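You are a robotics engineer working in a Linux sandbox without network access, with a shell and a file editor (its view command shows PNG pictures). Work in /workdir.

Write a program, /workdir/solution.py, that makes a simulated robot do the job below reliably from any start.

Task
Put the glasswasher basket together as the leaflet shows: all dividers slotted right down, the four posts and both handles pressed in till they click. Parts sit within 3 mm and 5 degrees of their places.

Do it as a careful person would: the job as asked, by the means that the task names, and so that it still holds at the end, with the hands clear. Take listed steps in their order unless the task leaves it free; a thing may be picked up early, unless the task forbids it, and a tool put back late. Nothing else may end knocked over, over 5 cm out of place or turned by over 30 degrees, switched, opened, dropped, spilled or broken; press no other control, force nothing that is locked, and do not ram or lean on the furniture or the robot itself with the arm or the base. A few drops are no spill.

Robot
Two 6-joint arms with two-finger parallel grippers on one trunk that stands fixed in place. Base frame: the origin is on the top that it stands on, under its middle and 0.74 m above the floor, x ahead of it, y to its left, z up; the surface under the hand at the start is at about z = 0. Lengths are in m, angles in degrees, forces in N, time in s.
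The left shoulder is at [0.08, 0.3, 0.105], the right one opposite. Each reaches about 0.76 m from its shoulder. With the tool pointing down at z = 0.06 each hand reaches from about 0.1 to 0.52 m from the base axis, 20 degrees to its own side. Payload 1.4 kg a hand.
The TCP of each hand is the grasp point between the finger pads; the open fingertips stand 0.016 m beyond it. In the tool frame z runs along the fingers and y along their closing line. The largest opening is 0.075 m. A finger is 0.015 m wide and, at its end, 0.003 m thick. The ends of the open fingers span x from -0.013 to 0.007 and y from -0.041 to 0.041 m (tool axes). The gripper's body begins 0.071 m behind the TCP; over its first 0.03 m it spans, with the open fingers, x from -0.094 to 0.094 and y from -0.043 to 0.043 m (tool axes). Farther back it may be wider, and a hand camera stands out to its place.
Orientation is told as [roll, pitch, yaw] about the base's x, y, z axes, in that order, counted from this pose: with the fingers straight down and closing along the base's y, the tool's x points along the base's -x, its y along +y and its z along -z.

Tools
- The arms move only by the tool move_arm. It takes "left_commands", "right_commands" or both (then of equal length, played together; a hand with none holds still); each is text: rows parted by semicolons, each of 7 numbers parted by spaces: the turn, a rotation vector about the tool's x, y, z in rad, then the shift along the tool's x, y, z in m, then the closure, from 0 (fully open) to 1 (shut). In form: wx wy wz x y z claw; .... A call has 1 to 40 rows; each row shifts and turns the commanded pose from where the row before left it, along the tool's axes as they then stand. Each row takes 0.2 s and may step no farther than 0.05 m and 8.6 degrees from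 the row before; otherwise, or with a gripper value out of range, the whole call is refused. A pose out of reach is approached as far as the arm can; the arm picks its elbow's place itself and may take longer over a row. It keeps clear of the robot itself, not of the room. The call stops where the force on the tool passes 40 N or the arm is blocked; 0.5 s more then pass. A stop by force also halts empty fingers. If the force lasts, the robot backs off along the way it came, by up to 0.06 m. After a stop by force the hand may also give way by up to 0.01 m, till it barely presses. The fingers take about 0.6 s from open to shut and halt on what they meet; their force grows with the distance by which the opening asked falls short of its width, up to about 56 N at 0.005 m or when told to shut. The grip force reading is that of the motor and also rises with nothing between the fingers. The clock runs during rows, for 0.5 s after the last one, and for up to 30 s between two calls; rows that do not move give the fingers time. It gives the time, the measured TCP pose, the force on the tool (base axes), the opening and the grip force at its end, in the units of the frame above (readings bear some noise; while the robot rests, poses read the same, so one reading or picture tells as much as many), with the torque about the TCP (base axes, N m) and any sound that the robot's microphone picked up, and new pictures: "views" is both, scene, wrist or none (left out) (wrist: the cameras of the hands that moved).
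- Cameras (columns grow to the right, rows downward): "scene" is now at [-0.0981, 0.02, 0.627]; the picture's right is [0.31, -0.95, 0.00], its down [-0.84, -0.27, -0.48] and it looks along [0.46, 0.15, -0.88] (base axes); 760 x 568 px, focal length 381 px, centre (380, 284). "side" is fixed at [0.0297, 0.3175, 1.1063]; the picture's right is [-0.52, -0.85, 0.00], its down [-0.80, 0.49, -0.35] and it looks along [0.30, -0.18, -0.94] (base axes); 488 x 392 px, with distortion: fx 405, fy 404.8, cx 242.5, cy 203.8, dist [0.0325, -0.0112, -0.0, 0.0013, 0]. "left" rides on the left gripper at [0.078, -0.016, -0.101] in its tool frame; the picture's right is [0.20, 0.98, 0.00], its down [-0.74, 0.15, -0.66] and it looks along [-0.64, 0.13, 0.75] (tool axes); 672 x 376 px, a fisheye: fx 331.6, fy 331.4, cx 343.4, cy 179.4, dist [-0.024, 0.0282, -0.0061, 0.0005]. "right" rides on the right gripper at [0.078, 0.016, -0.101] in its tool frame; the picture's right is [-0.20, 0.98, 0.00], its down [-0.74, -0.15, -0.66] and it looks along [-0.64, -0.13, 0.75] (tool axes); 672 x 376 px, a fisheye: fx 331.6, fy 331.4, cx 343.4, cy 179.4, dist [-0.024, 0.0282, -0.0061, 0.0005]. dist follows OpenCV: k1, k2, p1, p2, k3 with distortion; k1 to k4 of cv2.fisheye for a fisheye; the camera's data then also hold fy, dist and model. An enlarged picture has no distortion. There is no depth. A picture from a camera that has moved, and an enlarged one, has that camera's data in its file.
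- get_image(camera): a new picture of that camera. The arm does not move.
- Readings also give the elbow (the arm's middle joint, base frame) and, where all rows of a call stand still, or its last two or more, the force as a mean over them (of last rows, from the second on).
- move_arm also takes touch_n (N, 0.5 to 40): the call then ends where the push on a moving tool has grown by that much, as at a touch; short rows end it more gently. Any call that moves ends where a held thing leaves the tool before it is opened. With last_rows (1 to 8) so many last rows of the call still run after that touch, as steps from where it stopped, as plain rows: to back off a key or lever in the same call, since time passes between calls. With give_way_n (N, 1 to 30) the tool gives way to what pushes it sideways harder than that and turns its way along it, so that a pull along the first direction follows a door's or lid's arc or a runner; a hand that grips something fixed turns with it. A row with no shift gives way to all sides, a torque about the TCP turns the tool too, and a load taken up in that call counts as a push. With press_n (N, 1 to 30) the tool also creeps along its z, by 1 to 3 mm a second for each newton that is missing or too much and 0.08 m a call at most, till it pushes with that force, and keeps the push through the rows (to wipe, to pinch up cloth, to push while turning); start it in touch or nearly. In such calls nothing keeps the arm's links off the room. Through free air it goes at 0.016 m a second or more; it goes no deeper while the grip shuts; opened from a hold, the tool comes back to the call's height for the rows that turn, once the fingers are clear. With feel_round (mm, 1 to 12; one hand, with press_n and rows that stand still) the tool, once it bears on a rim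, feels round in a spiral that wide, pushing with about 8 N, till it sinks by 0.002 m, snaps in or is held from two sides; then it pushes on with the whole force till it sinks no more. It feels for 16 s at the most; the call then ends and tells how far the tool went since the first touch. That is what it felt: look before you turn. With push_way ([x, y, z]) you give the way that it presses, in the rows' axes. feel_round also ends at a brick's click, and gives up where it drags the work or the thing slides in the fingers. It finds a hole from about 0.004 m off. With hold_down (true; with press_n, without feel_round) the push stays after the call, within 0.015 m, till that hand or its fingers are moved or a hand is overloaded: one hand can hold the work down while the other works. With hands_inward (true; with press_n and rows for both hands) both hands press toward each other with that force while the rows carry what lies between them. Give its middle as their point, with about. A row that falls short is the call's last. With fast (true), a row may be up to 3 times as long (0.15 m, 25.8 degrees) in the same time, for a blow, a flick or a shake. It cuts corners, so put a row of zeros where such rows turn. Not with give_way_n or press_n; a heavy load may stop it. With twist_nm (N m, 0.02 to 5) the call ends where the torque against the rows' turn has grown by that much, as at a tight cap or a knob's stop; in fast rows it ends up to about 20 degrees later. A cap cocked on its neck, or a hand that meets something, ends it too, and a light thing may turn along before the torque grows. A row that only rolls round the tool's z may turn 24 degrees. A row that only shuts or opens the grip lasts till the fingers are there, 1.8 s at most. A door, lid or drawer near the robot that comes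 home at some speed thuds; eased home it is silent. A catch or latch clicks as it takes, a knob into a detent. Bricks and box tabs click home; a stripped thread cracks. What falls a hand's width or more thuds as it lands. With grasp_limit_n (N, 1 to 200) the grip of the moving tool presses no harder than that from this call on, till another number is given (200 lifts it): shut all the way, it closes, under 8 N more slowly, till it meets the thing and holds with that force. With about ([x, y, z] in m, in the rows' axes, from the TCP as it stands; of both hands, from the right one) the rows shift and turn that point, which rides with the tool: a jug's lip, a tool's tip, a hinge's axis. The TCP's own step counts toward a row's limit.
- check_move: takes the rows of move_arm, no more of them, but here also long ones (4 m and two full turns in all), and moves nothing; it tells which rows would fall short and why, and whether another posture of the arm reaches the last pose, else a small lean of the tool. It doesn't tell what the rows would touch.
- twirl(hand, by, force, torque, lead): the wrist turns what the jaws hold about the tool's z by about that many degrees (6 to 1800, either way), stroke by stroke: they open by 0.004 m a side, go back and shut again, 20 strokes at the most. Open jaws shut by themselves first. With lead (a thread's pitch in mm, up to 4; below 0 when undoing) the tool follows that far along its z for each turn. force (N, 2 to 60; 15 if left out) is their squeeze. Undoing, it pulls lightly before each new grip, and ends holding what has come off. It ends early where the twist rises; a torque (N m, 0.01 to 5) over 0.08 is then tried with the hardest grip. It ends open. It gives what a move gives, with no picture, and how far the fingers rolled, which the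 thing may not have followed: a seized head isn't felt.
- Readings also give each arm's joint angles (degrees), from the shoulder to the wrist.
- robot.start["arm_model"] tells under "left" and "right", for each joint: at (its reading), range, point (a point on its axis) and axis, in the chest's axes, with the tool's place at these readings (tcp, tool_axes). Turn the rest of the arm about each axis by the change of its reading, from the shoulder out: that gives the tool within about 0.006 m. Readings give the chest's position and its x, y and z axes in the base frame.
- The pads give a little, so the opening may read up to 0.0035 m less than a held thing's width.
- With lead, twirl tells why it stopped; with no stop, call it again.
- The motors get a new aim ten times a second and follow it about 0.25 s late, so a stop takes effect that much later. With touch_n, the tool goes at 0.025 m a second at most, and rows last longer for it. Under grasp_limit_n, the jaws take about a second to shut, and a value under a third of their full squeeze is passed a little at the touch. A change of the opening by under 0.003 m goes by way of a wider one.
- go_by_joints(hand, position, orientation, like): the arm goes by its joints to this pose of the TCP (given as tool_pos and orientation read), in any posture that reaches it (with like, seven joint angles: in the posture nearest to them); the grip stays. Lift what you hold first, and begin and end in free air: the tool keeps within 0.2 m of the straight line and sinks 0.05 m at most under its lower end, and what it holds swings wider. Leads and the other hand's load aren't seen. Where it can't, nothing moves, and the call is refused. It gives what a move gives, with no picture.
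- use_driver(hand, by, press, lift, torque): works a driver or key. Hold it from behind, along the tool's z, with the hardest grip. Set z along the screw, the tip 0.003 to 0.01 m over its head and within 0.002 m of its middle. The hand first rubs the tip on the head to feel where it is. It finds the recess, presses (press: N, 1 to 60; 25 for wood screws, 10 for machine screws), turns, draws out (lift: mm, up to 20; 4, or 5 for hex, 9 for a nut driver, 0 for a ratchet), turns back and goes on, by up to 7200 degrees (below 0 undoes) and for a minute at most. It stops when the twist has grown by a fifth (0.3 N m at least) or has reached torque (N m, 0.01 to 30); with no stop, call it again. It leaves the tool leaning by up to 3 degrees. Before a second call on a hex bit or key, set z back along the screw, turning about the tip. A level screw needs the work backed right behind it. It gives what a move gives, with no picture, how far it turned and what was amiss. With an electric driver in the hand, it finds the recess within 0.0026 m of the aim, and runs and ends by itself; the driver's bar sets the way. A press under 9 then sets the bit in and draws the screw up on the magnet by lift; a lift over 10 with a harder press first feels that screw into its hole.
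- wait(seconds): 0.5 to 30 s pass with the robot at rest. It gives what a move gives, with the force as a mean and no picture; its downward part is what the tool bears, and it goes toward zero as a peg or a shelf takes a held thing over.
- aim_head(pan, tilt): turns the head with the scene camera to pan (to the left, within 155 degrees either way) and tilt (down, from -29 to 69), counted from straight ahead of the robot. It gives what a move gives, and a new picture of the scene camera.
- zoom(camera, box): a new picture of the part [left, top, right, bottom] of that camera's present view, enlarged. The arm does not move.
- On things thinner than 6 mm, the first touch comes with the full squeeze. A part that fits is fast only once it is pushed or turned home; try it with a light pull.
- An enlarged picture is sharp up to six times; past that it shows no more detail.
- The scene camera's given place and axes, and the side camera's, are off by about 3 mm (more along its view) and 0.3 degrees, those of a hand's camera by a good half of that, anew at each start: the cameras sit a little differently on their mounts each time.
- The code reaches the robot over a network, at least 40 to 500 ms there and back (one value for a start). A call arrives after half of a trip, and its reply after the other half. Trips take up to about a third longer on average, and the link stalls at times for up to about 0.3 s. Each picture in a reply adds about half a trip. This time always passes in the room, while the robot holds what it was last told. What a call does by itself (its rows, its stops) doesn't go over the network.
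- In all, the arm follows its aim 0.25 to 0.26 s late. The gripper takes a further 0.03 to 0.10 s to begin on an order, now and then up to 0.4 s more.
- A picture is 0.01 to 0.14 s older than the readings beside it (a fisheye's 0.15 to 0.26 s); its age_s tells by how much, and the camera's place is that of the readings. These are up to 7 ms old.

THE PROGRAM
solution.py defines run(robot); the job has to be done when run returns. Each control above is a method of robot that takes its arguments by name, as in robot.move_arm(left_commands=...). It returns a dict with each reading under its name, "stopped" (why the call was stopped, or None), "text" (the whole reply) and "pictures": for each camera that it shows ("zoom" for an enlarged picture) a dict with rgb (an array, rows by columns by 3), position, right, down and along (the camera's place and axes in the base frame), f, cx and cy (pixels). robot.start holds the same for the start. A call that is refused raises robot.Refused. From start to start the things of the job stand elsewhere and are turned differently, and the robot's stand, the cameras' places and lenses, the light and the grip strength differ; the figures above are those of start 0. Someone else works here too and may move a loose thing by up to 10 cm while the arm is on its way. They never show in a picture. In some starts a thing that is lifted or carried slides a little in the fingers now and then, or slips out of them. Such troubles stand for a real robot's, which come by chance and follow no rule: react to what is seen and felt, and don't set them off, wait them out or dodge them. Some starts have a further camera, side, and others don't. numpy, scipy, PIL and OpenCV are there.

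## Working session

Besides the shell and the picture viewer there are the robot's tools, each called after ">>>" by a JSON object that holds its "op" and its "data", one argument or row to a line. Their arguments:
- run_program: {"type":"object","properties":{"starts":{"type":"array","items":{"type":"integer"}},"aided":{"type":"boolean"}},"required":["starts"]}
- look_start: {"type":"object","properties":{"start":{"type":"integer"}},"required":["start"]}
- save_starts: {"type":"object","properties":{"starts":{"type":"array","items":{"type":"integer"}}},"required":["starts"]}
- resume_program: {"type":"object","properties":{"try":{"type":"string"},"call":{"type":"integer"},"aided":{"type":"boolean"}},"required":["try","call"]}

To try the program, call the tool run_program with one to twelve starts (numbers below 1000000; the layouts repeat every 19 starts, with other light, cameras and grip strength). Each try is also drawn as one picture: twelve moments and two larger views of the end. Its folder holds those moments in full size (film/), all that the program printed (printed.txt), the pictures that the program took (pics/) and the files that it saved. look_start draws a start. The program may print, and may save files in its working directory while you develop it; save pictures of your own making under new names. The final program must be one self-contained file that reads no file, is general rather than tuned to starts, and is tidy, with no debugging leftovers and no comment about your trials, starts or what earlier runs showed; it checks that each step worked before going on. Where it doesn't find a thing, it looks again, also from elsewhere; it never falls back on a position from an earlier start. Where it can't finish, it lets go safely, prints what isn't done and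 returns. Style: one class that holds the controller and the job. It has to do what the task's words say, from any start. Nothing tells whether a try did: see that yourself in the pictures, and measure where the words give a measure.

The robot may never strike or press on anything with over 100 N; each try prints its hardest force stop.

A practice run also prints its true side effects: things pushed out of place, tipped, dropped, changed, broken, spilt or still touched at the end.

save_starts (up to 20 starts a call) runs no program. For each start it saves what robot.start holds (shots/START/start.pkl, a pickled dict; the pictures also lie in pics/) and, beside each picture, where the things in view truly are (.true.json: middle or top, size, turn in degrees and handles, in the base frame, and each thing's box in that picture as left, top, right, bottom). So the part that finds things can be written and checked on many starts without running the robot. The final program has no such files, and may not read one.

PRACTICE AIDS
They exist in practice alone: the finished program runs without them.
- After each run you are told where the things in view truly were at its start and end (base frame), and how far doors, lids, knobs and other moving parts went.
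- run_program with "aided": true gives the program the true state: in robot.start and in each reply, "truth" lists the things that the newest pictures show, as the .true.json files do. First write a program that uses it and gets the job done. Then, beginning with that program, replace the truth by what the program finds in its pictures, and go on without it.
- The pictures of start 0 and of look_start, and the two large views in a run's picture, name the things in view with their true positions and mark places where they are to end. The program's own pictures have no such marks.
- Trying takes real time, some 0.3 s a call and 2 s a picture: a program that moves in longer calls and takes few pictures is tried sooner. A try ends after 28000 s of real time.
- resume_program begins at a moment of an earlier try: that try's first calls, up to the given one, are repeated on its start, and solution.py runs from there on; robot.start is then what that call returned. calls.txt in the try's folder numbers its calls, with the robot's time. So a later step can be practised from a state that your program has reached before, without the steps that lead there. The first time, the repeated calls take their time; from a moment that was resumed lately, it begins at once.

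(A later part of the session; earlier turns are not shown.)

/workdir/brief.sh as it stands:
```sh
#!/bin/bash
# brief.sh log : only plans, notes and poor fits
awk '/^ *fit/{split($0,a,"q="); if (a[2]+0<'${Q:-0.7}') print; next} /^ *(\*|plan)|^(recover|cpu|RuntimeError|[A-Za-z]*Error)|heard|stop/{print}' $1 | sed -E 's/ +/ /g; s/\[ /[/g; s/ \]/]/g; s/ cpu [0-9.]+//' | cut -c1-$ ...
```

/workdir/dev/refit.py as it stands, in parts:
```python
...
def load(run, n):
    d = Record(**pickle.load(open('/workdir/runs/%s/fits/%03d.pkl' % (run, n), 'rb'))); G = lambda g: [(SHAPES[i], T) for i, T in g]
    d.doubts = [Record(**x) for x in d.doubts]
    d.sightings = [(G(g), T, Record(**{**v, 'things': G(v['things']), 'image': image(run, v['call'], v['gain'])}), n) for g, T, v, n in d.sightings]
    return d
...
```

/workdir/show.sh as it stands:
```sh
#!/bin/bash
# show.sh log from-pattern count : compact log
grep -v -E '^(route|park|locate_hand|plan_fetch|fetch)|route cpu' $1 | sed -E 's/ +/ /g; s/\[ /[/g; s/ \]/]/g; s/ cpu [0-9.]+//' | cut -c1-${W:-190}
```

```bash
cd /workdir && W=330 ./show.sh runs/013_start5/log.txt | grep -v ' fit ' | awk '/plan right/{f=1} f' | head -40
```

```text
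 plan right (-18,53,30) cost 5.9 [302.45 -406.73 3.91] to [-101.4 0. 6.]
 #89 r t=160 n=14 p [275.5 -406.7 107.8] lag [-5. -0.28 -4.06] [0.28 1.08 -0.25] F [0.7, -0.2, 1.6] w 0.0284 q [-34. -24. 130. 47. 73. -24.] 
 hand [-0.28 -0.04 3.15] [2.97 2.41 0.45]
 #91 r t=162 n=3 p [265. -407. 82.1] lag [-1.35 -0.16 -2.48] [-0.01 0.46 -0.19] F [-1.0, -1.7, 0.8] w 0.0284 q [-34. -24. 135. 44. 76. -24.] 
 #92 r t=163 n=1 p [266.8 -406.8 81.6] lag [0.56 -0.4 -0.69] [-0.25 0.01 -0.23] F [-1.5, 0.0, 1.2] w 0.0284 q [-33. -24. 135. 43. 76. -24.] 
 #93 r t=164 n=1 p [268. -406.6 81.4] lag [0.98 -0.76 0.89] [-0.34 -0.17 -0.41] F [0.8, -1.1, 1.6] w 0.0284 q [-33. -24. 135. 43. 76. -24.] 
 #94 r t=166 n=1 p [268.2 -406.7 81.7] lag [1.55 -0.95 2.1] [-0.44 -0.3 -0.34] F [0.1, -1.5, 1.2] w 0.0284 q [-33. -24. 135. 43. 76. -23.] 
 hand [-0.35 -0.02 2.91] [2.33 1.31 0.17]
 #96 r t=168 n=3 p [283.2 -407.2 62.2] lag [0.69 -0.78 -3.26] [-0.1 0.43 -0.23] F [-0.5, -0.8, 1.6] w 0.0284 q [-31. -21. 138. 35. 76. -22.] 
 #97 r t=169 n=1 p [282.5 -406.6 55.8] lag [0.46 -0.98 -1.76] [-0.04 0.51 -0.23] F [-0.3, -0.1, 1.0] w 0.0284 q [-31. -20. 139. 34. 77. -22.] 
 #98 r t=171 n=0 p [282.3 -406.2 54.9] lag [0.66 -1.38 -0.86] [-0.24 0.33 -0.23] F [-1.3, 1.0, 0.2] w 0.0025 q [-31. -20. 139. 34. 77. -22.] 
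 #99 r t=173 n=4 p [279.8 -405. 76.2] lag [3.16 -2.58 7.84] [-0.79 -0.61 -0.17] F [0.8, -0.1, -1.6] w 0.0025 q [-31. -21. 134. 41. 77. -22.] 
install #99 right
 #100 r t=180 n=30 p [339.9 111.6 145.8] lag [-1.39 -1.2 1.96] [0.18 -0.45 -0.15] F [1.5, 1.8, 1.5] w 0.0025 q [60. 50. 28. 86. 116. 57.] 
enter #100 right [-101.4 -0. 6.]
 hand [-0.9 1.63 3.88] [-0.31 2.7 -4.9]
 #103 r t=182 n=9 p [339.6 111.6 154.7] lag [0.95 0.3 -15.33] [-0.44 -1.13 0.12] F [0.0, -1.2, -0.3] w 0.0025 q [60. 52. 22. 88. 116. 57.] 
 hand [-0.93 1.69 3.87] [0.09 2.78 -4.94]
 * align [[2.9, -12.4, 88.5], [1.4, 12.3, 99.9]] [-1.6, -2.7, 5.7]
 #106 r t=183 n=18 p [338.7 110. 146.2] lag [1.65 2.77 -29.1] [2.3 0.92 -5.61] F [3.4, 5.3, 1.9] w 0.0025 q [60. 51. 26. 87. 116. 57.] 
 hand [-0.92 1.69 3.92] [-0.01 2.81 -5.54]
 * align [[1.8, -15.0, 80.7], [0.3, 10.0, 90.4]] [-2.7, -2.4, 5.8]
 #109 r t=185 n=20 p [338.3 109.2 152.2] lag [2.56 6.2 -45.91] [3.99 3.12 -10.35] F [-1.0, -1.3, -2.0] w 0.0025 q [60. 51. 25. 88. 116. 57.] 
 hand [-0.9 1.71 3.87] [-0.05 2.66 -5.46]
 * align [[1.6, -15.0, 86.5], [0.1, 9.7, 97.2]] [-2.1, -2.6, 5.7]
 #112 r t=186 n=25 p [337.8 108.5 159.4] lag [3.34 9.45 -64.97] [4.8 4.99 -13.77] F [-1.9, -2.5, -1.9] w 0.0025 q [60. 51. 24. 89. 116. 57.] 
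 hand [-0.92 1.69 3.87] [-0.01 3.23 -5.2]
 * align [[1.5, -15.4, 93.0], [-0.1, 9.4, 106.1]] [-1.6, -3.1, 5.7]
 #115 r t=188 n=33 p [335. 107.3 157.4] lag [6.15 13.76 -79.3] [6.34 6.51 -17.45] F [3.8, 5.9, 3.0] w 0.0025 q [61. 50. 25. 88. 116. 57.] 
 hand [-0.87 1.74 3.93] [-0.21 3.34 -5.52]
 * align [[-1.3, -17.6, 90.6], [-2.9, 8.0, 102.4]] [-2.1, -2.9, 5.9]
 #119 r t=191 n=39 p [334.1 106.7 158.1] lag [8.79 18.72 -108.47] [7.73 8.16 -21.08] F [0.8, -0.4, -1.8] w 0.0025 q [61. 50. 25. 88. 116. 57.] 
 hand [-0.93 1.74 3.91] [-0.17 3.04 -5.47]
 * align [[-2.1, -18.1, 91.6], [-3.8, 7.9, 103.4]] [-2.3, -2.9, 6.0]
 #123 r t=194 n=43 p [334.9 104.8 148.9] lag [10.32 27.58 -98.02] [9.2 10.92 -25.76] F [3.5, 7.3, 1.8] w 0.0025 q [61. 44. 38. 80. 116. 57.] 
 hand [-0.97 1.58 4.07] [-1.8 3.87 -5.3]
 * align [[-2.6, -18.8, 81.9], [-4.5, 7.7, 95.9]] [-1.7, -3.4, 6.1]
 #127 r t=198 n=40 p [330.9 103. 180.6] lag [17.91 35.78 -128.43] [9.2 14.74 -30.77] F [-1.1, -4.7, -2.9] w 0.0025 q [61. 47. 26. 88. 116. 57.] 
 hand [-0.89 1.62 3.83] [-0.09 3.49 -4.68]
 * align [[-4.1, -20.5, 112.7], [-6.1, 5.6, 129.4]] [-0.1, -3.9, 6.1]
```

```bash
cd /workdir && W=330 ./show.sh runs/013_start7/log.txt | awk '/plan left \(15/{f=1} f' | grep -v ' fit .*q=0.[789]' | head -30; grep -n "fit" runs/013_start7/log.txt | head -22 | cut -c1-150
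```

```text
 plan left (15,53,20) cost 2.3 [396.58 245.01 4.2] to [0. -42.2 6.]
 #59 l t=106 n=14 p [404.3 239.2 106.9] lag [0.54 0. -1.63] [0.28 0.48 0.22] F [-3.6, 0.7, -1.2] w 0.0279 q [10. 5. 104. 47. 90. 2.] 
 hand [0.53 2.45 1.55] [-2.43 4.25 -0.96]
 #61 l t=108 n=2 p [406.8 239.3 90.] lag [-1.1 0.75 -6.35] [0.37 0.85 0.59] F [0.2, 0.0, 0.7] w 0.0279 q [10. 6. 106. 45. 92. 3.] 
 #62 l t=109 n=1 p [405.4 240.6 86.2] lag [-1.07 0.04 -6.76] [0.12 0.71 0.31] F [0.2, 0.6, 2.0] w 0.0279 q [10. 7. 107. 44. 92. 4.] 
 hand [0.55 2.46 1.43] [-2.22 4. -0.3]
 #64 l t=111 n=3 p [413.4 239.5 57.1] lag [-1.13 0.23 -6.46] [-0.18 0.6 0.17] F [-0.1, 0.6, 1.0] w 0.0279 q [10. 10. 110. 38. 92. 4.] 
 #65 l t=113 n=0 p [413.4 239.8 56.3] lag [-1.13 -0.07 -5.66] [-0.18 0.6 0.07] F [-0.7, -0.4, 2.5] w 0.0026 q [10. 10. 110. 38. 92. 4.] 
 #66 l t=114 n=4 p [410.4 240.4 72.] lag [1.87 -0.67 8.64] [-0.55 -1.07 0.1] F [-1.3, 0.8, -2.6] w 0.0026 q [10. 10. 106. 44. 92. 4.] 
install #66 left
 #67 l t=123 n=36 p [300.5 -121.2 154.2] lag [2.03 2.39 -0.53] [0.08 -0.41 -0.17] F [-3.2, 3.8, -3.9] w 0.0026 q [59. 46. 32. 82. 79. -30.] 
enter #67 left [0. -42.2 6.]
 hand [1.66 3.19 1.58] [2.28 13.39 -4.23]
 #70 l t=124 n=12 p [307.8 -133. 169.8] lag [-5. 12.39 -30.99] [2.05 2.97 -0.79] F [-3.0, 1.9, -2.7] w 0.0026 q [59. 50. 22. 85. 79. -30.] 
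 hand [1.69 3.03 1.52] [2.25 13.33 -5.69]
 * align [[14.4, 5.4, 100.4], [14.1, 9.7, 113.1]] [3.1, -2.1, 0.8]
 #73 l t=126 n=26 p [307.4 -132.3 169.7] lag [-10.9 25.32 -66.42] [4.12 5.88 -1.61] F [-1.9, 3.3, -3.1] w 0.0026 q [59. 50. 22. 85. 79. -30.] 
 hand [1.7 3.03 1.52] [2.25 13.27 -5.71]
 * align [[13.9, 5.1, 100.8], [13.6, 9.5, 112.9]] [3.0, -2.1, 0.8]
 #76 l t=127 n=37 p [305. -128.3 166.2] lag [-14.7 32.97 -90.71] [4.55 7.58 -2.15] F [-0.4, -0.7, -1.2] w 0.0026 q [59. 50. 23. 85. 79. -30.] 
 hand [1.67 3.19 1.58] [2.13 13.24 -5.49]
 * align [[8.3, 1.8, 101.4], [8.3, 6.3, 105.7]] [2.2, -0.7, 0.8]
 #80 l t=130 n=42 p [298.6 -117.5 154.6] lag [-11.43 27.62 -98.14] [2.22 7.16 -2.53] F [2.9, -6.7, 1.4] w 0.0026 q [59. 47. 31. 84. 79. -30.] 
 hand [1.65 3.3 1.61] [1.9 13.43 -4.72]
 * align [[-4.9, -6.1, 100.1], [-5.2, -1.6, 87.2]] [0.5, 2.2, 0.8]
 #84 l t=133 n=43 p [298.3 -116.5 153.8] lag [-9.01 22.57 -111.08] [1.24 7.66 -3.09] F [3.7, -6.1, 1.7] w 0.0026 q [59. 45. 35. 81. 79. -30.] 
 hand [1.63 3.29 1.6] [2.45 13.65 -4.76]
 * align [[-5.6, -6.4, 97.8], [-5.8, -1.8, 87.3]] [0.7, 1.8, 0.8]
 #88 l t=138 n=49 p [301.3 -116.3 127.2] lag [-10.02 17.83 -111.45] [0.28 8.1 -3.76] F [3.6, -5.7, 2.4] w 0.0026 q [59. 41. 48. 72. 79. -31.] 
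 hand [1.68 3.29 1.62] [2.42 13.76 -4.69]
8:   fit 1 basket q=0.93 [0.93] [492] [ 0.1 -0.1 -0.6 -1.2 -2.3 -3.3] cpu 0.03
9:   fit 2 basket q=0.93 [0.93] [492] [-0.   0.1 -0.6  1.5  2.7 -3.3] cpu 0.03
10:   fit 3 rack q=0.88 [0.88] [859] [ 0.2 -0.1 -1.7  8.2  5.5 -2.3] cpu 0.04
11:   fit 4 rack q=0.95 [0.95] [1296] [-0.2 -0.   1.2  1.3 -4.2 -1.1] cpu 0.06
14:   fit 5 basket q=0.41 [0.41] [318] [-1.4  2.8 -1.3 -7.2 -3.9  4.8] cpu 0.96
16:   fit 6 basket q=0.91 [0.91] [341] [-1.5  2.7 -1.3  9.   9.5 -1.9] cpu 0.74
22:   fit 7 basket q=0.91 [0.91] [361] [ 2.1 -0.5 -3.   1.3  0.3 -3.5] cpu 0.03
27:   fit 8 rack q=0.92 [0.92] [859] [ 0.3 -0.1  0.  -0.3 -0.2 -2. ] cpu 0.04
30:   fit 9 long d q=0.81 [0.81] [549] [ 1.  -0.2  0.1  4.5 -6.5  0.7] cpu 0.12
34:   fit 10 long d q=0.74 [0.74] [504] [-0.1 -0.   0.4  0.1 -1.9  0.3] cpu 0.05
45:   fit 11 basket q=0.86 [0.86] [293] [-0.   0.  -0.   0.  -0.  -0.1] cpu 0.03
46:   fit 12 long d q=0.86 [0.9  0.92 0.75] [384, 79, 179] [-0.1  1.1 -1.2  2.2 -1.5  5.2] [-0.6 -0.   0.4  0.3 -0.8 -0.7] cpu 0.05
49:   fit 13 basket q=0.93 [0.93] [267] [-0.   0.  -0.   0.  -0.  -0.1] cpu 0.03
50:   fit 14 long d q=0.83 [0.9  0.92 0.67] [382, 79, 136] [ 0.   0.1 -0.2  0.7 -0.   1. ] [ 0.1  0.  -0.1 -0.  -0.1 -0.2] cpu 0.06
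54:   fit 15 basket q=0.93 [0.93] [273] [-0.  -0.  -0.  -0.   0.  -0.1] cpu 0.04
55:   fit 16 long d q=0.83 [0.94 0.93 0.64] [376, 80, 137] [ 0.1 -0.  -0.  -0.2  0.   0.6] [ 0.1 -0.  -0.   0.3  0.2  0.1] cpu 0.08
59:   fit 17 basket q=0.94 [0.94] [263] [-0.  -0.  -0.   0.  -0.  -0.1] cpu 0.04
60:   fit 18 long d q=0.83 [0.92 0.94 0.64] [369, 82, 131] [ 0.  -0.  -0.   0.2  0.4  0. ] [-0.1  0.   0.1 -0.2 -0.6 -0.4] cpu 0.06
65:   fit 19 basket q=0.94 [0.94] [251] [-0.   0.   0.   0.  -0.  -0.1] cpu 0.03
66:   fit 20 long d q=0.82 [0.91 0.93 0.61] [356, 80, 116] [ 0.  -0.  -0.   0.2  0.1 -0.2] [ 0.1 -0.1 -0.1  0.   0.2  0.2] cpu 0.05
79:   fit 21 basket q=0.94 [0.94] [492] [-0.  -0.   0.  -0.1  0.  -0. ] cpu 0.03
80:   fit 22 long d q=0.94 [0.94] [346] [ 0.6 -0.1 -0.  -0.6  0.1  0.7] cpu 0.01
```

```bash
cd /workdir && python3 - <<'E'
import pickle,re,collections,glob
m=pickle.load(open('runs/013_start7/moves.pkl','rb'))
for n,h,w,st in m:
    if n in (70,73): print(st['text'],'\n',st['stopped'],[k for k in st.keys()])
c=collections.Counter()
for f in glob.glob('runs/013*/moves.pkl'):
    for n,h,w,st in pickle.load(open(f,'rb')):
        for l in st['text'].split('\n'):
            c[re.sub(r'-?\d+\.?\d*','#',l)]+=1
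for k,v in c.items(): print(v,k)
E
```

```text
time_s: 124.5
left_tool_pos: [0.3078, -0.133, 0.1698]
left_orientation: [3.5, -25.4, -92.7]
left_force: [-3.0, 1.9, -2.7]
left_wrist_torque: [-0.31, -0.11, 0.04]
left_gripper_width: 0.0026
left_gripper_force: 51.0
left_joint angles: [59.2, 50.4, 0.0, 21.5, 84.7, 79.3, -30.5]
left_elbow: [0.1743, 0.1086, 0.2698]
left hand out of reach, approached as far as the arm can: row 3 (row 3: joint 4 at its end (1 is at the shoulder); short by 0.004 m and 0.0 degrees)
right_tool_pos: [0.3016, -0.3199, 0.3745]
right_orientation: [18.4, -78.6, -16.6]
right_force: [0.0, 0.1, 0.4]
right_wrist_torque: [0.0, 0.01, -0.05]
right_gripper_width: 0.0747
right_gripper_force: 0.0
right_joint angles: [-18.2, -44.8, 0.0, 105.8, 40.6, 70.0, -0.4]
right_elbow: [-0.0991, -0.2479, 0.2939]
left joints allow a turn about the tool's z of: [80.0, 0.0]
chest position: [0.0001, -0.0, 0.1049]
chest axes: [[1.0, 0.0, 0.0], [0.0, 1.0, 0.0], [0.0, 0.0, 1.0]]
head pan, tilt: [-10.3, 55.1] 
 None ['stopped', 'text', 'time_s', 'left_tool_pos', 'left_orientation', 'left_force', 'left_wrist_torque', 'left_gripper_width', 'left_gripper_force', 'left_joint angles', 'left_elbow', 'left hand out of reach, approached as far as the arm can', 'right_tool_pos', 'right_orientation', 'right_force', 'right_wrist_torque', 'right_gripper_width', 'right_gripper_force', 'right_joint angles', 'right_elbow', "left joints allow a turn about the tool's z of", 'chest position', 'chest axes', 'head pan, tilt']
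time_s: 125.8
left_tool_pos: [0.3074, -0.1323, 0.1697]
left_orientation: [3.4, -25.3, -92.6]
left_force: [-1.9, 3.3, -3.1]
left_wrist_torque: [-0.36, -0.11, 0.01]
left_gripper_width: 0.0026
left_gripper_force: 51.0
left_joint angles: [59.2, 50.3, 0.0, 21.6, 84.8, 79.3, -30.5]
left_elbow: [0.1723, 0.108, 0.2732]
left hand out of reach, approached as far as the arm can: row 1 (row 1: joint 4 at its end (1 is at the shoulder); short by 0.005 m and 0.0 degrees)
right_tool_pos: [0.3016, -0.3199, 0.3745]
right_orientation: [18.4, -78.6, -16.6]
right_force: [0.9, 0.6, 0.5]
right_wrist_torque: [-0.01, 0.02, 0.01]
right_gripper_width: 0.0747
right_gripper_force: 0.0
right_joint angles: [-18.2, -44.8, 0.0, 105.8, 40.6, 70.0, -0.4]
right_elbow: [-0.0991, -0.2479, 0.2939]
left joints allow a turn about the tool's z of: [80.0, 0.0]
chest position: [0.0001, -0.0, 0.1049]
chest axes: [[1.0, 0.0, 0.0], [0.0, 1.0, 0.0], [0.0, 0.0, 1.0]]
head pan, tilt: [-10.3, 55.1] 
 None ['stopped', 'text', 'time_s', 'left_tool_pos', 'left_orientation', 'left_force', 'left_wrist_torque', 'left_gripper_width', 'left_gripper_force', 'left_joint angles', 'left_elbow', 'left hand out of reach, approached as far as the arm can', 'right_tool_pos', 'right_orientation', 'right_force', 'right_wrist_torque', 'right_gripper_width', 'right_gripper_force', 'right_joint angles', 'right_elbow', "left joints allow a turn about the tool's z of", 'chest position', 'chest axes', 'head pan, tilt']
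730 time_s: #
730 left_tool_pos: [#, #, #]
730 left_orientation: [#, #, #]
730 left_force: [#, #, #]
694 left_mean force: [#, #, #]
730 left_wrist_torque: [#, #, #]
730 left_gripper_width: #
730 left_gripper_force: #
730 left_joint angles: [#, #, #, #, #, #, #]
730 left_elbow: [#, #, #]
730 right_tool_pos: [#, #, #]
730 right_orientation: [#, #, #]
730 right_force: [#, #, #]
694 right_mean force: [#, #, #]
730 right_wrist_torque: [#, #, #]
730 right_gripper_width: #
730 right_gripper_force: #
730 right_joint angles: [#, #, #, #, #, #, #]
730 right_elbow: [#, #, #]
448 left joints allow a turn about the tool's z of: [#, #]
730 chest position: [#, #, #]
730 chest axes: [[#, #, #], [#, #, #], [#, #, #]]
730 head pan, tilt: [#, #]
282 right joints allow a turn about the tool's z of: [#, #]
2 left hand out of reach, approached as far as the arm can: row # (row #: the arm would meet the other arm; short by # m and # degrees)
1 left hand out of reach, approached as far as the arm can: row # (row #: the arm can't take that pose from this posture; short by # m and # degrees)
5 left hand out of reach, approached as far as the arm can: row # (row #: joint # at its end (# is at the shoulder); short by # m and # degrees)
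10 right hand out of reach, approached as far as the arm can: row # (row #: joint # at its end (# is at the shoulder); short by # m and # degrees)
4 right hand out of reach, approached as far as the arm can: row # (row #: the arm can't take that pose from this posture; short by # m and # degrees)
6 heard: snap
```

```bash
cd /workdir && W=230 ./show.sh runs/013_start7/log.txt | awk '/^slot_down #20/{f=1} f' | head -24; ls runs/013_start7; for s in 16 17; do ./brief.sh runs/013_start$s/log.txt | tail -14; done; ./brief.sh runs/013_start11/log.txt
```

```text
calls.txt
film
film.png
fits
log.txt
moves.pkl
pics
printed.txt
solution.py
 * align [[-0.0, 0.4, 56.4], [-0.0, -0.2, 59.0]] [-0.0, -0.6, -0.1]
 * align [[0.1, 0.8, 39.6], [0.0, 0.6, 44.0]] [0.1, -1.0, -0.0]
 * down 0.0006
 * align inspect cross divider [[0.4, -0.2, 0.2], [0.4, -0.1, 0.0]] 0.962
 plan left (-18,53,10) cost 5.5 [100.02 -183.39 3.91] to [101.4 0. 6.]
 * TROUBLE out of the left arm's reach
recover #192
 plan left (65,53,30) cost 5.9 [99.99 -183.37 3.89] to [101.4 0. 6.]
 * TROUBLE the left hand is held up
recover #200
 plan left (-18,53,10) cost 4.6 [100. -183.37 3.87] to [101.4 0. 6.]
 * TROUBLE out of the left arm's reach
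RuntimeError: out of the left arm's reach
cpu 16 real 802
 * align [[-0.1, -2.4, 76.1], [-0.2, -1.9, 68.5]] [-0.8, 1.3, 0.1]
 * align [[-0.5, 0.2, 71.6], [-0.5, 0.1, 69.2]] [0.1, 0.4, -0.0]
 * align [[-0.3, -0.4, 58.1], [-0.3, -0.5, 57.6]] [-0.1, 0.1, -0.0]
 * align [[-0.5, -0.3, 39.8], [-0.5, -0.5, 40.7]] [0.2, -0.2, -0.0]
 * down 0.0015
 * align inspect long divider [[0.3, -0.3, 0.7], [0.3, -0.1, 1.1]] 0.9556
 plan right (-65,53,50) cost 11.6 [327.92 -208.04 4.] to [101.4 0. 6.]
 * TROUBLE out of the right arm's reach
recover #100
 * TROUBLE out of the right arm's reach
recover #102
 * TROUBLE out of the right arm's reach
RuntimeError: out of the right arm's reach
cpu 7 real 458
 plan left (0,53,20) cost 4.1 [365.78 295.73 4.17] to [0. 42.2 6.]
 * align [[-1.8, 2.8, 75.7], [-1.8, 1.0, 73.9]] [1.3, 0.3, -0.3]
 * align [[-0.0, 0.9, 70.7], [-0.0, 1.3, 71.7]] [0.1, -0.2, 0.1]
 * align [[-0.6, 0.3, 57.8], [-0.6, 0.7, 58.3]] [-0.1, -0.1, 0.1]
 * align [[0.0, 0.1, 40.5], [-0.0, 0.4, 42.7]] [-0.4, -0.4, 0.1]
 * down 0.0004
 * align inspect long divider [[1.6, 0.8, 34.0], [0.6, 2.1, 9.2]] 0.9707
 * TROUBLE the long divider is not right down
recover #55
 plan right (15,53,30) cost 5.0 [267.35 76.79 27.7] to [0. 42.2 6.]
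 fit 23 long d q=0.59 [0.59] [330] [0.3 0.4 -0.4 -0.3 -1.6 2.3]
 fit 24 long d q=0.51 [0.51] [272] [-0.5 -0.1 -0.1 2.5 -2.1 -1.6]
 * align [[-1.9, -1.2, 67.3], [-1.9, -2.3, 68.8]] [-1.9, -0.3, -0.2]
 * align [[0.0, 0.6, 69.3], [0.0, 1.7, 71.4]] [0.3, -0.4, 0.2]
 * align [[0.6, -0.3, 55.9], [0.6, -0.4, 55.0]] [0.5, 0.2, -0.0]
 * align [[1.6, -0.4, 40.2], [1.6, -0.4, 39.5]] [0.6, 0.1, -0.0]
 * down 0.002
 * align inspect long divider [[0.1, 0.6, 0.5], [0.1, 0.7, 0.4]] 0.9571
 plan left (0,53,20) cost 3.7 [366.16 345.72 4.2] to [0. -42.2 6.]
 * align [[-0.4, 4.0, 73.1], [-0.4, 4.6, 72.9]] [1.4, 0.0, 0.1]
 * align [[-0.2, -0.1, 70.3], [-0.2, 0.0, 70.7]] [0.0, -0.1, 0.0]
 * align [[0.6, -1.4, 59.7], [0.6, -0.1, 59.7]] [-0.4, 0.0, 0.2]
 * align [[0.7, -0.3, 39.1], [0.7, 0.7, 38.8]] [-0.0, 0.1, 0.2]
 * down 0.0027
 * align inspect long divider [[0.3, -0.3, 0.9], [0.3, -0.5, 0.3]] 0.9748
 plan right (0,53,30) cost 2.6 [352.74 -413.52 3.94] to [101.4 0. 6.]
 fit 55 basket q=0.66 [0.66] [320] [-0. -0. -0. -0.1 -0.2 -0.1]
 * align [[-1.3, 4.2, 71.1], [-1.4, 4.5, 65.7]] [1.3, 1.3, 0.1]
 * align [[0.6, 0.6, 70.5], [0.6, 0.4, 70.6]] [-0.0, -0.0, -0.1]
 * align [[-1.3, 0.0, 58.1], [-1.3, 0.3, 57.8]] [-0.2, 0.0, 0.1]
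 * align [[-1.3, -0.1, 39.9], [-1.3, 0.2, 39.8]] [-0.2, 0.0, 0.1]
 * down 0.0014
 * align inspect cross divider [[-0.7, -0.4, 0.4], [-0.7, -0.2, 0.6]] 0.9691
 plan right (0,53,20) cost 2.5 [355.11 -368.48 4.] to [33.8 0. 6.]
 fit 70 basket q=0.67 [0.67] [412] [0.1 -0. 0. -0. -0.2 -0.2]
 * align [[-2.4, 3.9, 73.0], [-2.5, 4.0, 67.3]] [0.7, 1.3, 0.0]
 * align [[0.6, -0.2, 71.8], [0.6, 0.1, 72.2]] [-0.2, -0.1, 0.0]
 * align [[-1.7, -0.3, 54.5], [-1.7, -0.1, 56.1]] [0.2, -0.4, 0.0]
 * align [[-1.7, -0.3, 39.0], [-1.7, -0.3, 40.3]] [0.2, -0.3, 0.0]
 * down 0.0026
 * align inspect cross divider [[-0.4, -0.2, 0.4], [-0.4, -0.1, 0.4]] 0.9942
 plan right (0,53,20) cost 2.5 [357.08 -321.4 4.05] to [-33.8 0. 6.]
 * align [[-2.4, 3.8, 75.1], [-2.5, 3.5, 69.6]] [0.5, 1.3, -0.1]
 * align [[-0.2, -1.3, 71.4], [-0.2, -0.8, 72.0]] [-0.1, -0.1, 0.1]
 * align [[-1.0, -0.6, 56.3], [-1.0, -0.1, 56.8]] [-0.1, -0.1, 0.1]
 * align [[-1.3, -0.4, 40.5], [-1.3, 0.1, 41.3]] [-0.1, -0.2, 0.1]
 * down 0.0024
 * align inspect cross divider [[-0.8, -0.4, 0.9], [-0.8, -0.3, 1.0]] 0.9702
 plan right (0,53,20) cost 2.5 [359.59 -275.36 3.96] to [-101.4 0. 6.]
 * align [[-2.9, 3.1, 76.1], [-2.9, 2.4, 71.2]] [0.1, 1.2, -0.2]
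 * align [[-1.1, -0.5, 70.8], [-1.1, -1.0, 70.0]] [0.3, 0.2, -0.1]
 * align [[-1.3, -0.6, 57.4], [-1.3, -0.7, 57.6]] [0.1, -0.1, -0.0]
 * align [[-1.5, -0.4, 40.5], [-1.5, -0.4, 41.4]] [0.1, -0.2, -0.0]
 * down 0.0018
 * align inspect cross divider [[-0.7, -0.1, 0.1], [-0.7, -0.1, 0.4]] 0.9917
 plan left (8,63,40) cost 4.1 [281.25 416.19 5.67] to [-177. 0. 56.]
 * align [[-5.4, -0.2, 26.9], [-5.4, -0.6, 24.6]] [0.7, 1.2, -0.3]
 * align [[0.7, -1.0, 21.8], [0.7, -0.7, 21.5]] [-0.1, 0.2, 0.1]
 * align [[-0.6, -0.7, 5.8], [-0.6, -0.4, 5.7]] [-0.3, 0.0, 0.1]
 #291 l t=488 n=2 p [91.5 3.5 126.7] lag [1.8 -2.62 -4.65] [-0.49 0.21 -0.06] F [-0.1, -2.0, 7.8] w 0.0129 q [83. -21. 127. 34. 88. 0.] ['heard: snap'
 * align inspect handle [[0.4, 0.1, 0.3], [0.4, 0.5, 0.1]] 0.9808
 plan left (0,63,30) cost 2.2 [451.33 414.16 5.57] to [177. 0. 56.]
 * align [[-2.0, -3.9, 20.1], [-2.0, -4.2, 18.5]] [-1.5, 0.9, -0.1]
 * align [[-0.5, 0.3, 21.9], [-0.5, 0.7, 21.8]] [-0.0, 0.1, 0.2]
 * align [[-0.5, -0.2, 7.8], [-0.5, -0.2, 7.6]] [-0.3, 0.1, -0.0]
 #325 l t=545 n=2 p [445.8 55.2 118.5] lag [3.33 -0.81 -4.57] [-0.27 -0.61 -0.12] F [5.7, -2.6, 6.4] w 0.0130 q [28. 29. 72. 60. 65. -52.] ['heard: sn
 * align inspect handle [[0.2, 0.1, -0.2], [0.2, 0.2, -0.5]] 0.9741
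 plan right (0,76,30) cost 8.3 [535.08 -419.31 5.92] to [-174. 131.5 56.]
 fit 141 basket q=0.68 [0.68] [234] [0. -0.1 -0.2 -0.6 -0.5 0.1]
 * align [[-4.5, 0.7, 20.6]] [-0.5, 1.2, -0.0]
 * align [[-0.3, 2.3, 21.4]] [0.3, 0.3, 0.0]
 * align [[0.9, 1.6, 22.1]] [0.2, -0.1, -0.0]
 * align [[0.2, 0.3, 9.7]] [-0.1, -0.3, -0.2]
 #359 r t=606 n=2 p [82.8 148.2 138.3] lag [1.71 2.86 0.17] [0.31 0.18 0.1] F [0.4, 4.9, 3.5] w 0.0183 q [86. 21. 79. 50. 85. -7.] ['heard: snap']
 * align inspect post [[-0.1, 0.4, 0.1]] 1.0
 plan right (0,76,50) cost 8.3 [537.64 -374.19 6.05] to [174. 131.5 56.]
 * align [[-4.1, -2.6, 15.5]] [-1.2, 1.2, -0.1]
 * align [[-1.5, -0.7, 19.8]] [-0.0, 0.3, 0.1]
 * align [[0.2, 0.1, 6.2]] [0.3, 0.3, 0.0]
 #393 r t=664 n=2 p [427.5 184.9 137.2] lag [2.09 1.73 -2.03] [0.6 0.25 -0.13] F [2.9, 5.5, 2.8] w 0.0186 q [56. 42. 57. 29. 104. 14.] ['heard: snap']
 * align inspect post [[-0.0, 0.2, 0.0]] 1.0
 plan right (0,76,50) cost 7.0 [542.26 -284.22 6.14] to [-174. -131.5 56.]
 * align [[-3.4, 4.3, 25.7]] [0.5, 0.5, -0.0]
 * align [[-0.6, -0.9, 21.3]] [0.0, -0.1, -0.2]
 * align [[-0.0, 0.4, 7.6]] [0.0, 0.1, 0.2]
 #425 r t=720 n=2 p [111.1 -115.4 130.8] lag [1.72 3.86 -2.66] [0.36 0.12 0.25] F [2.4, 0.0, 6.3] w 0.0184 q [44. -30. 131. 69. 41. -76.] ['heard: sna
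 * align inspect post [[-0.1, -0.1, -0.0]] 0.989
 plan right (0,76,30) cost 2.2 [539.65 -328.95 6.01] to [174. -131.5 56.]
 * align [[-4.7, -1.5, 20.0]] [-0.9, 1.0, 0.2]
 * align [[-0.3, 0.4, 21.0]] [0.1, -0.3, -0.0]
 * align [[1.4, -0.4, 7.2]] [0.2, -0.3, -0.2]
 #456 r t=771 n=2 p [458.4 -77.1 133.] lag [2.41 2.49 -2.61] [0.26 0.2 -0.15] F [3.8, 2.7, 4.2] w 0.0188 q [32. 22. 79. 49. 103. 24.] ['heard: snap']
 * align inspect post [[0.1, -0.0, -0.1]] 0.9898
cpu 29 real 1827
```

```bash
cd /workdir && W=230 ./show.sh runs/013_start11/log.txt | awk '/^slot_down/{f=1} f' | head -20;  W=230 ./show.sh runs/013_start7/log.txt | tail -42 | head -22; export OMP_NUM_THREADS=1;  python3 dev/refit.py 013_start11 19 21 013_start7 113 115
```

```text
slot_down #45 left [0. 42.2 6.]
 #46 l t=82 n=4 p [262.8 72.8 103.4] lag [1.12 -2.54 0.59] [-1.03 -0.25 -0.18] F [0.8, -2.2, 0.0] w 0.0028 q [50. 0. 109. 58. 106. 55.] 
 fit 18 basket q=0.98 [0.98] [392] [-0. 0. 0. -0. -0. -0.]
 fit 19 long d q=0.91 [0.89 0.91 0.93] [54, 65, 123] [0. -0. 0. 0.1 0.1 0.1] [0. -0.1 0.1 0.1 -0.3 -0.1]
 hand [0.79 0.89 -0.16] [4.27 4.19 -3.57]
 * align [[0.0, 0.1, 40.5], [-0.0, 0.4, 42.7]] [-0.4, -0.4, 0.1]
 #49 l t=86 n=9 p [262.4 72.4 85.4] lag [1.84 -2.56 -3.04] [-0.32 0.22 -0.15] F [0.2, 0.1, 0.5] w 0.0028 q [50. 0. 113. 53. 106. 55.] 
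 #50 l t=88 n=7 p [262.9 71.7 62.2] lag [1.34 -1.86 -6.47] [-0.2 0.03 -0.12] F [0.4, -0.6, 3.8] w 0.0028 q [50. 2. 117. 48. 105. 55.] 
 * down 0.0004
release #50 left
 #51 l t=90 n=1 p [262.7 71.7 62.5] lag [0.2 0. -0.3] [-0.01 0.1 0.1] F [0.1, 0.0, 0.1] w 0.0028 q [50. 2. 117. 48. 105. 55.] 
 #52 l t=91 n=0 p [262.6 71.6 62.5] lag [0.3 0.1 -0.3] [-0.01 0.1 0.1] F [0.1, -0.3, 0.4] w 0.0156 q [50. 2. 117. 48. 105. 55.] 
 #53 l t=93 n=4 p [262.2 72.5 95.9] lag [0.7 -0.8 6.3] [-0.6 -0.47 0.16] F [-0.9, -0.1, -1.9] w 0.0156 q [50. 1. 110. 56. 105. 54.] 
 #54 l t=98 n=18 p [297.5 319.7 374.4] lag [-1.31 -1.62 6.76] [0.64 -1.7 -0.48] F [0.8, -1.6, -1.2] w 0.0156 q [-15. -46. 106. 41. 75. -2.] 
inspect #54 long divider [0. 42.2 6.]
 fit 20 basket q=0.98 [0.98] [492] [0. -0. 0. 0.1 0.1 0.1]
 fit 21 long d q=0.91 [0.91] [164] [0.5 0. -0. 0.1 -0.2 0.1]
 * align inspect long divider [[1.6, 0.8, 34.0], [0.6, 2.1, 9.2]] 0.9707
 * TROUBLE the long divider is not right down
recover #55
 fit 108 basket q=0.88 [0.88] [470] [0. 0. 0. -0. 0. 0.1]
 fit 109 long d q=0.88 [0.94 0.94 0.77] [352, 69, 336] [-0. -0. 0.1 -0.1 0.2 -0.3] [0.2 0. 0.2 -0.1 0.2 -0.1]
 hand [1.6 3.23 1.71] [2.48 13.59 -6.52]
 * align [[4.8, 8.7, 55.5], [4.6, 8.0, 66.1]] [0.8, -1.8, -0.1]
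 #208 l t=325 n=8 p [311.4 -121. 115.5] lag [-125.88 -180.83 29.62] [-16.03 39. -20.03] F [3.3, -3.8, 0.9] w 0.0026 q [57. 35. 62. 58. 76. -31.] 
 fit 110 basket q=0.89 [0.89] [460] [0. 0. 0. 0. -0.1 0.1]
 fit 111 long d q=0.88 [0.93 0.94 0.77] [332, 67, 319] [-0.1 0.1 0.1 0.4 0.5 -0.4] [0. -0.1 0.2 -0.2 0.4 0.2]
 hand [1.67 3.25 1.62] [2.94 14.13 -6.31]
 * align [[-0.1, 9.0, 49.9], [-0.1, 12.1, 53.0]] [1.3, -0.5, 0.5]
slot_down #210 left [0. -42.2 6.]
 #211 l t=327 n=3 p [314.7 -118.2 106.4] lag [-129.18 -183.63 27.25] [-16.3 38.26 -20.3] F [2.4, -4.4, 0.0] w 0.0026 q [56. 35. 64. 56. 75. -31.] 
 fit 112 basket q=0.89 [0.89] [463] [0. 0. 0. 0. 0. 0.]
 fit 113 long d q=0.86 [0.92 0.94 0.71] [343, 68, 303] [-0. -0. -0. -0.2 -0.4 0.1] [0.1 -0.1 -0.2 0.2 -0.2 0.1]
 hand [1.66 3.21 1.65] [2.5 13.88 -6.28]
 * align [[-2.6, 8.8, 40.6], [-2.7, 15.7, 44.1]] [0.4, -0.6, 1.2]
 #214 l t=332 n=13 p [315.9 -119.1 88.5] lag [-143.03 -183.29 21.91] [-14.88 38. -20.97] F [2.1, -4.4, 1.4] w 0.0026 q [56. 35. 69. 51. 74. -31.] 
 #215 l t=334 n=7 p [329.8 -115.5 74.] lag [-156.93 -186.89 9.13] [-13.14 37.78 -21.58] F [1.1, -5.0, 2.4] w 0.0026 q [54. 35. 72. 47. 72. -33.] 
 * down 0.0094
release #215 left
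 #216 l t=339 n=21 p [372.1 107.3 178.1] lag [-42.3 -222.8 -104.1] [-16.79 35.96 -20.37] F [1.3, -2.6, 0.4] w 0.0026 q [46. -5. 108. 40. 111. -42.] 
 #217 l t=341 n=0 p [372.4 107.7 178.6] lag [-42.6 -223.2 -104.6] [-16.76 36.16 -20.35] F [1.7, -3.7, 2.3] w 0.0156 q [46. -5. 108. 40. 111. -42.] 
 #218 l t=343 n=4 p [353.9 93.9 205.8] lag [-24.1 -209.4 -91.8] [-17.08 36.75 -19.9] F [0.0, 0.7, -1.5] w 0.0156 q [50. -5. 101. 47. 114. -39.] 
19 0.9078034882912932 0.9078034882912932 [0.89 0.91 0.93]
21 0.9146341463414634 0.9146341463414634 [0.91]
113 0.8583152261376026 0.8583152261376026 [0.92 0.94 0.71]
115 0.14012738853503184 0.14012738853503184 [0.14]
```

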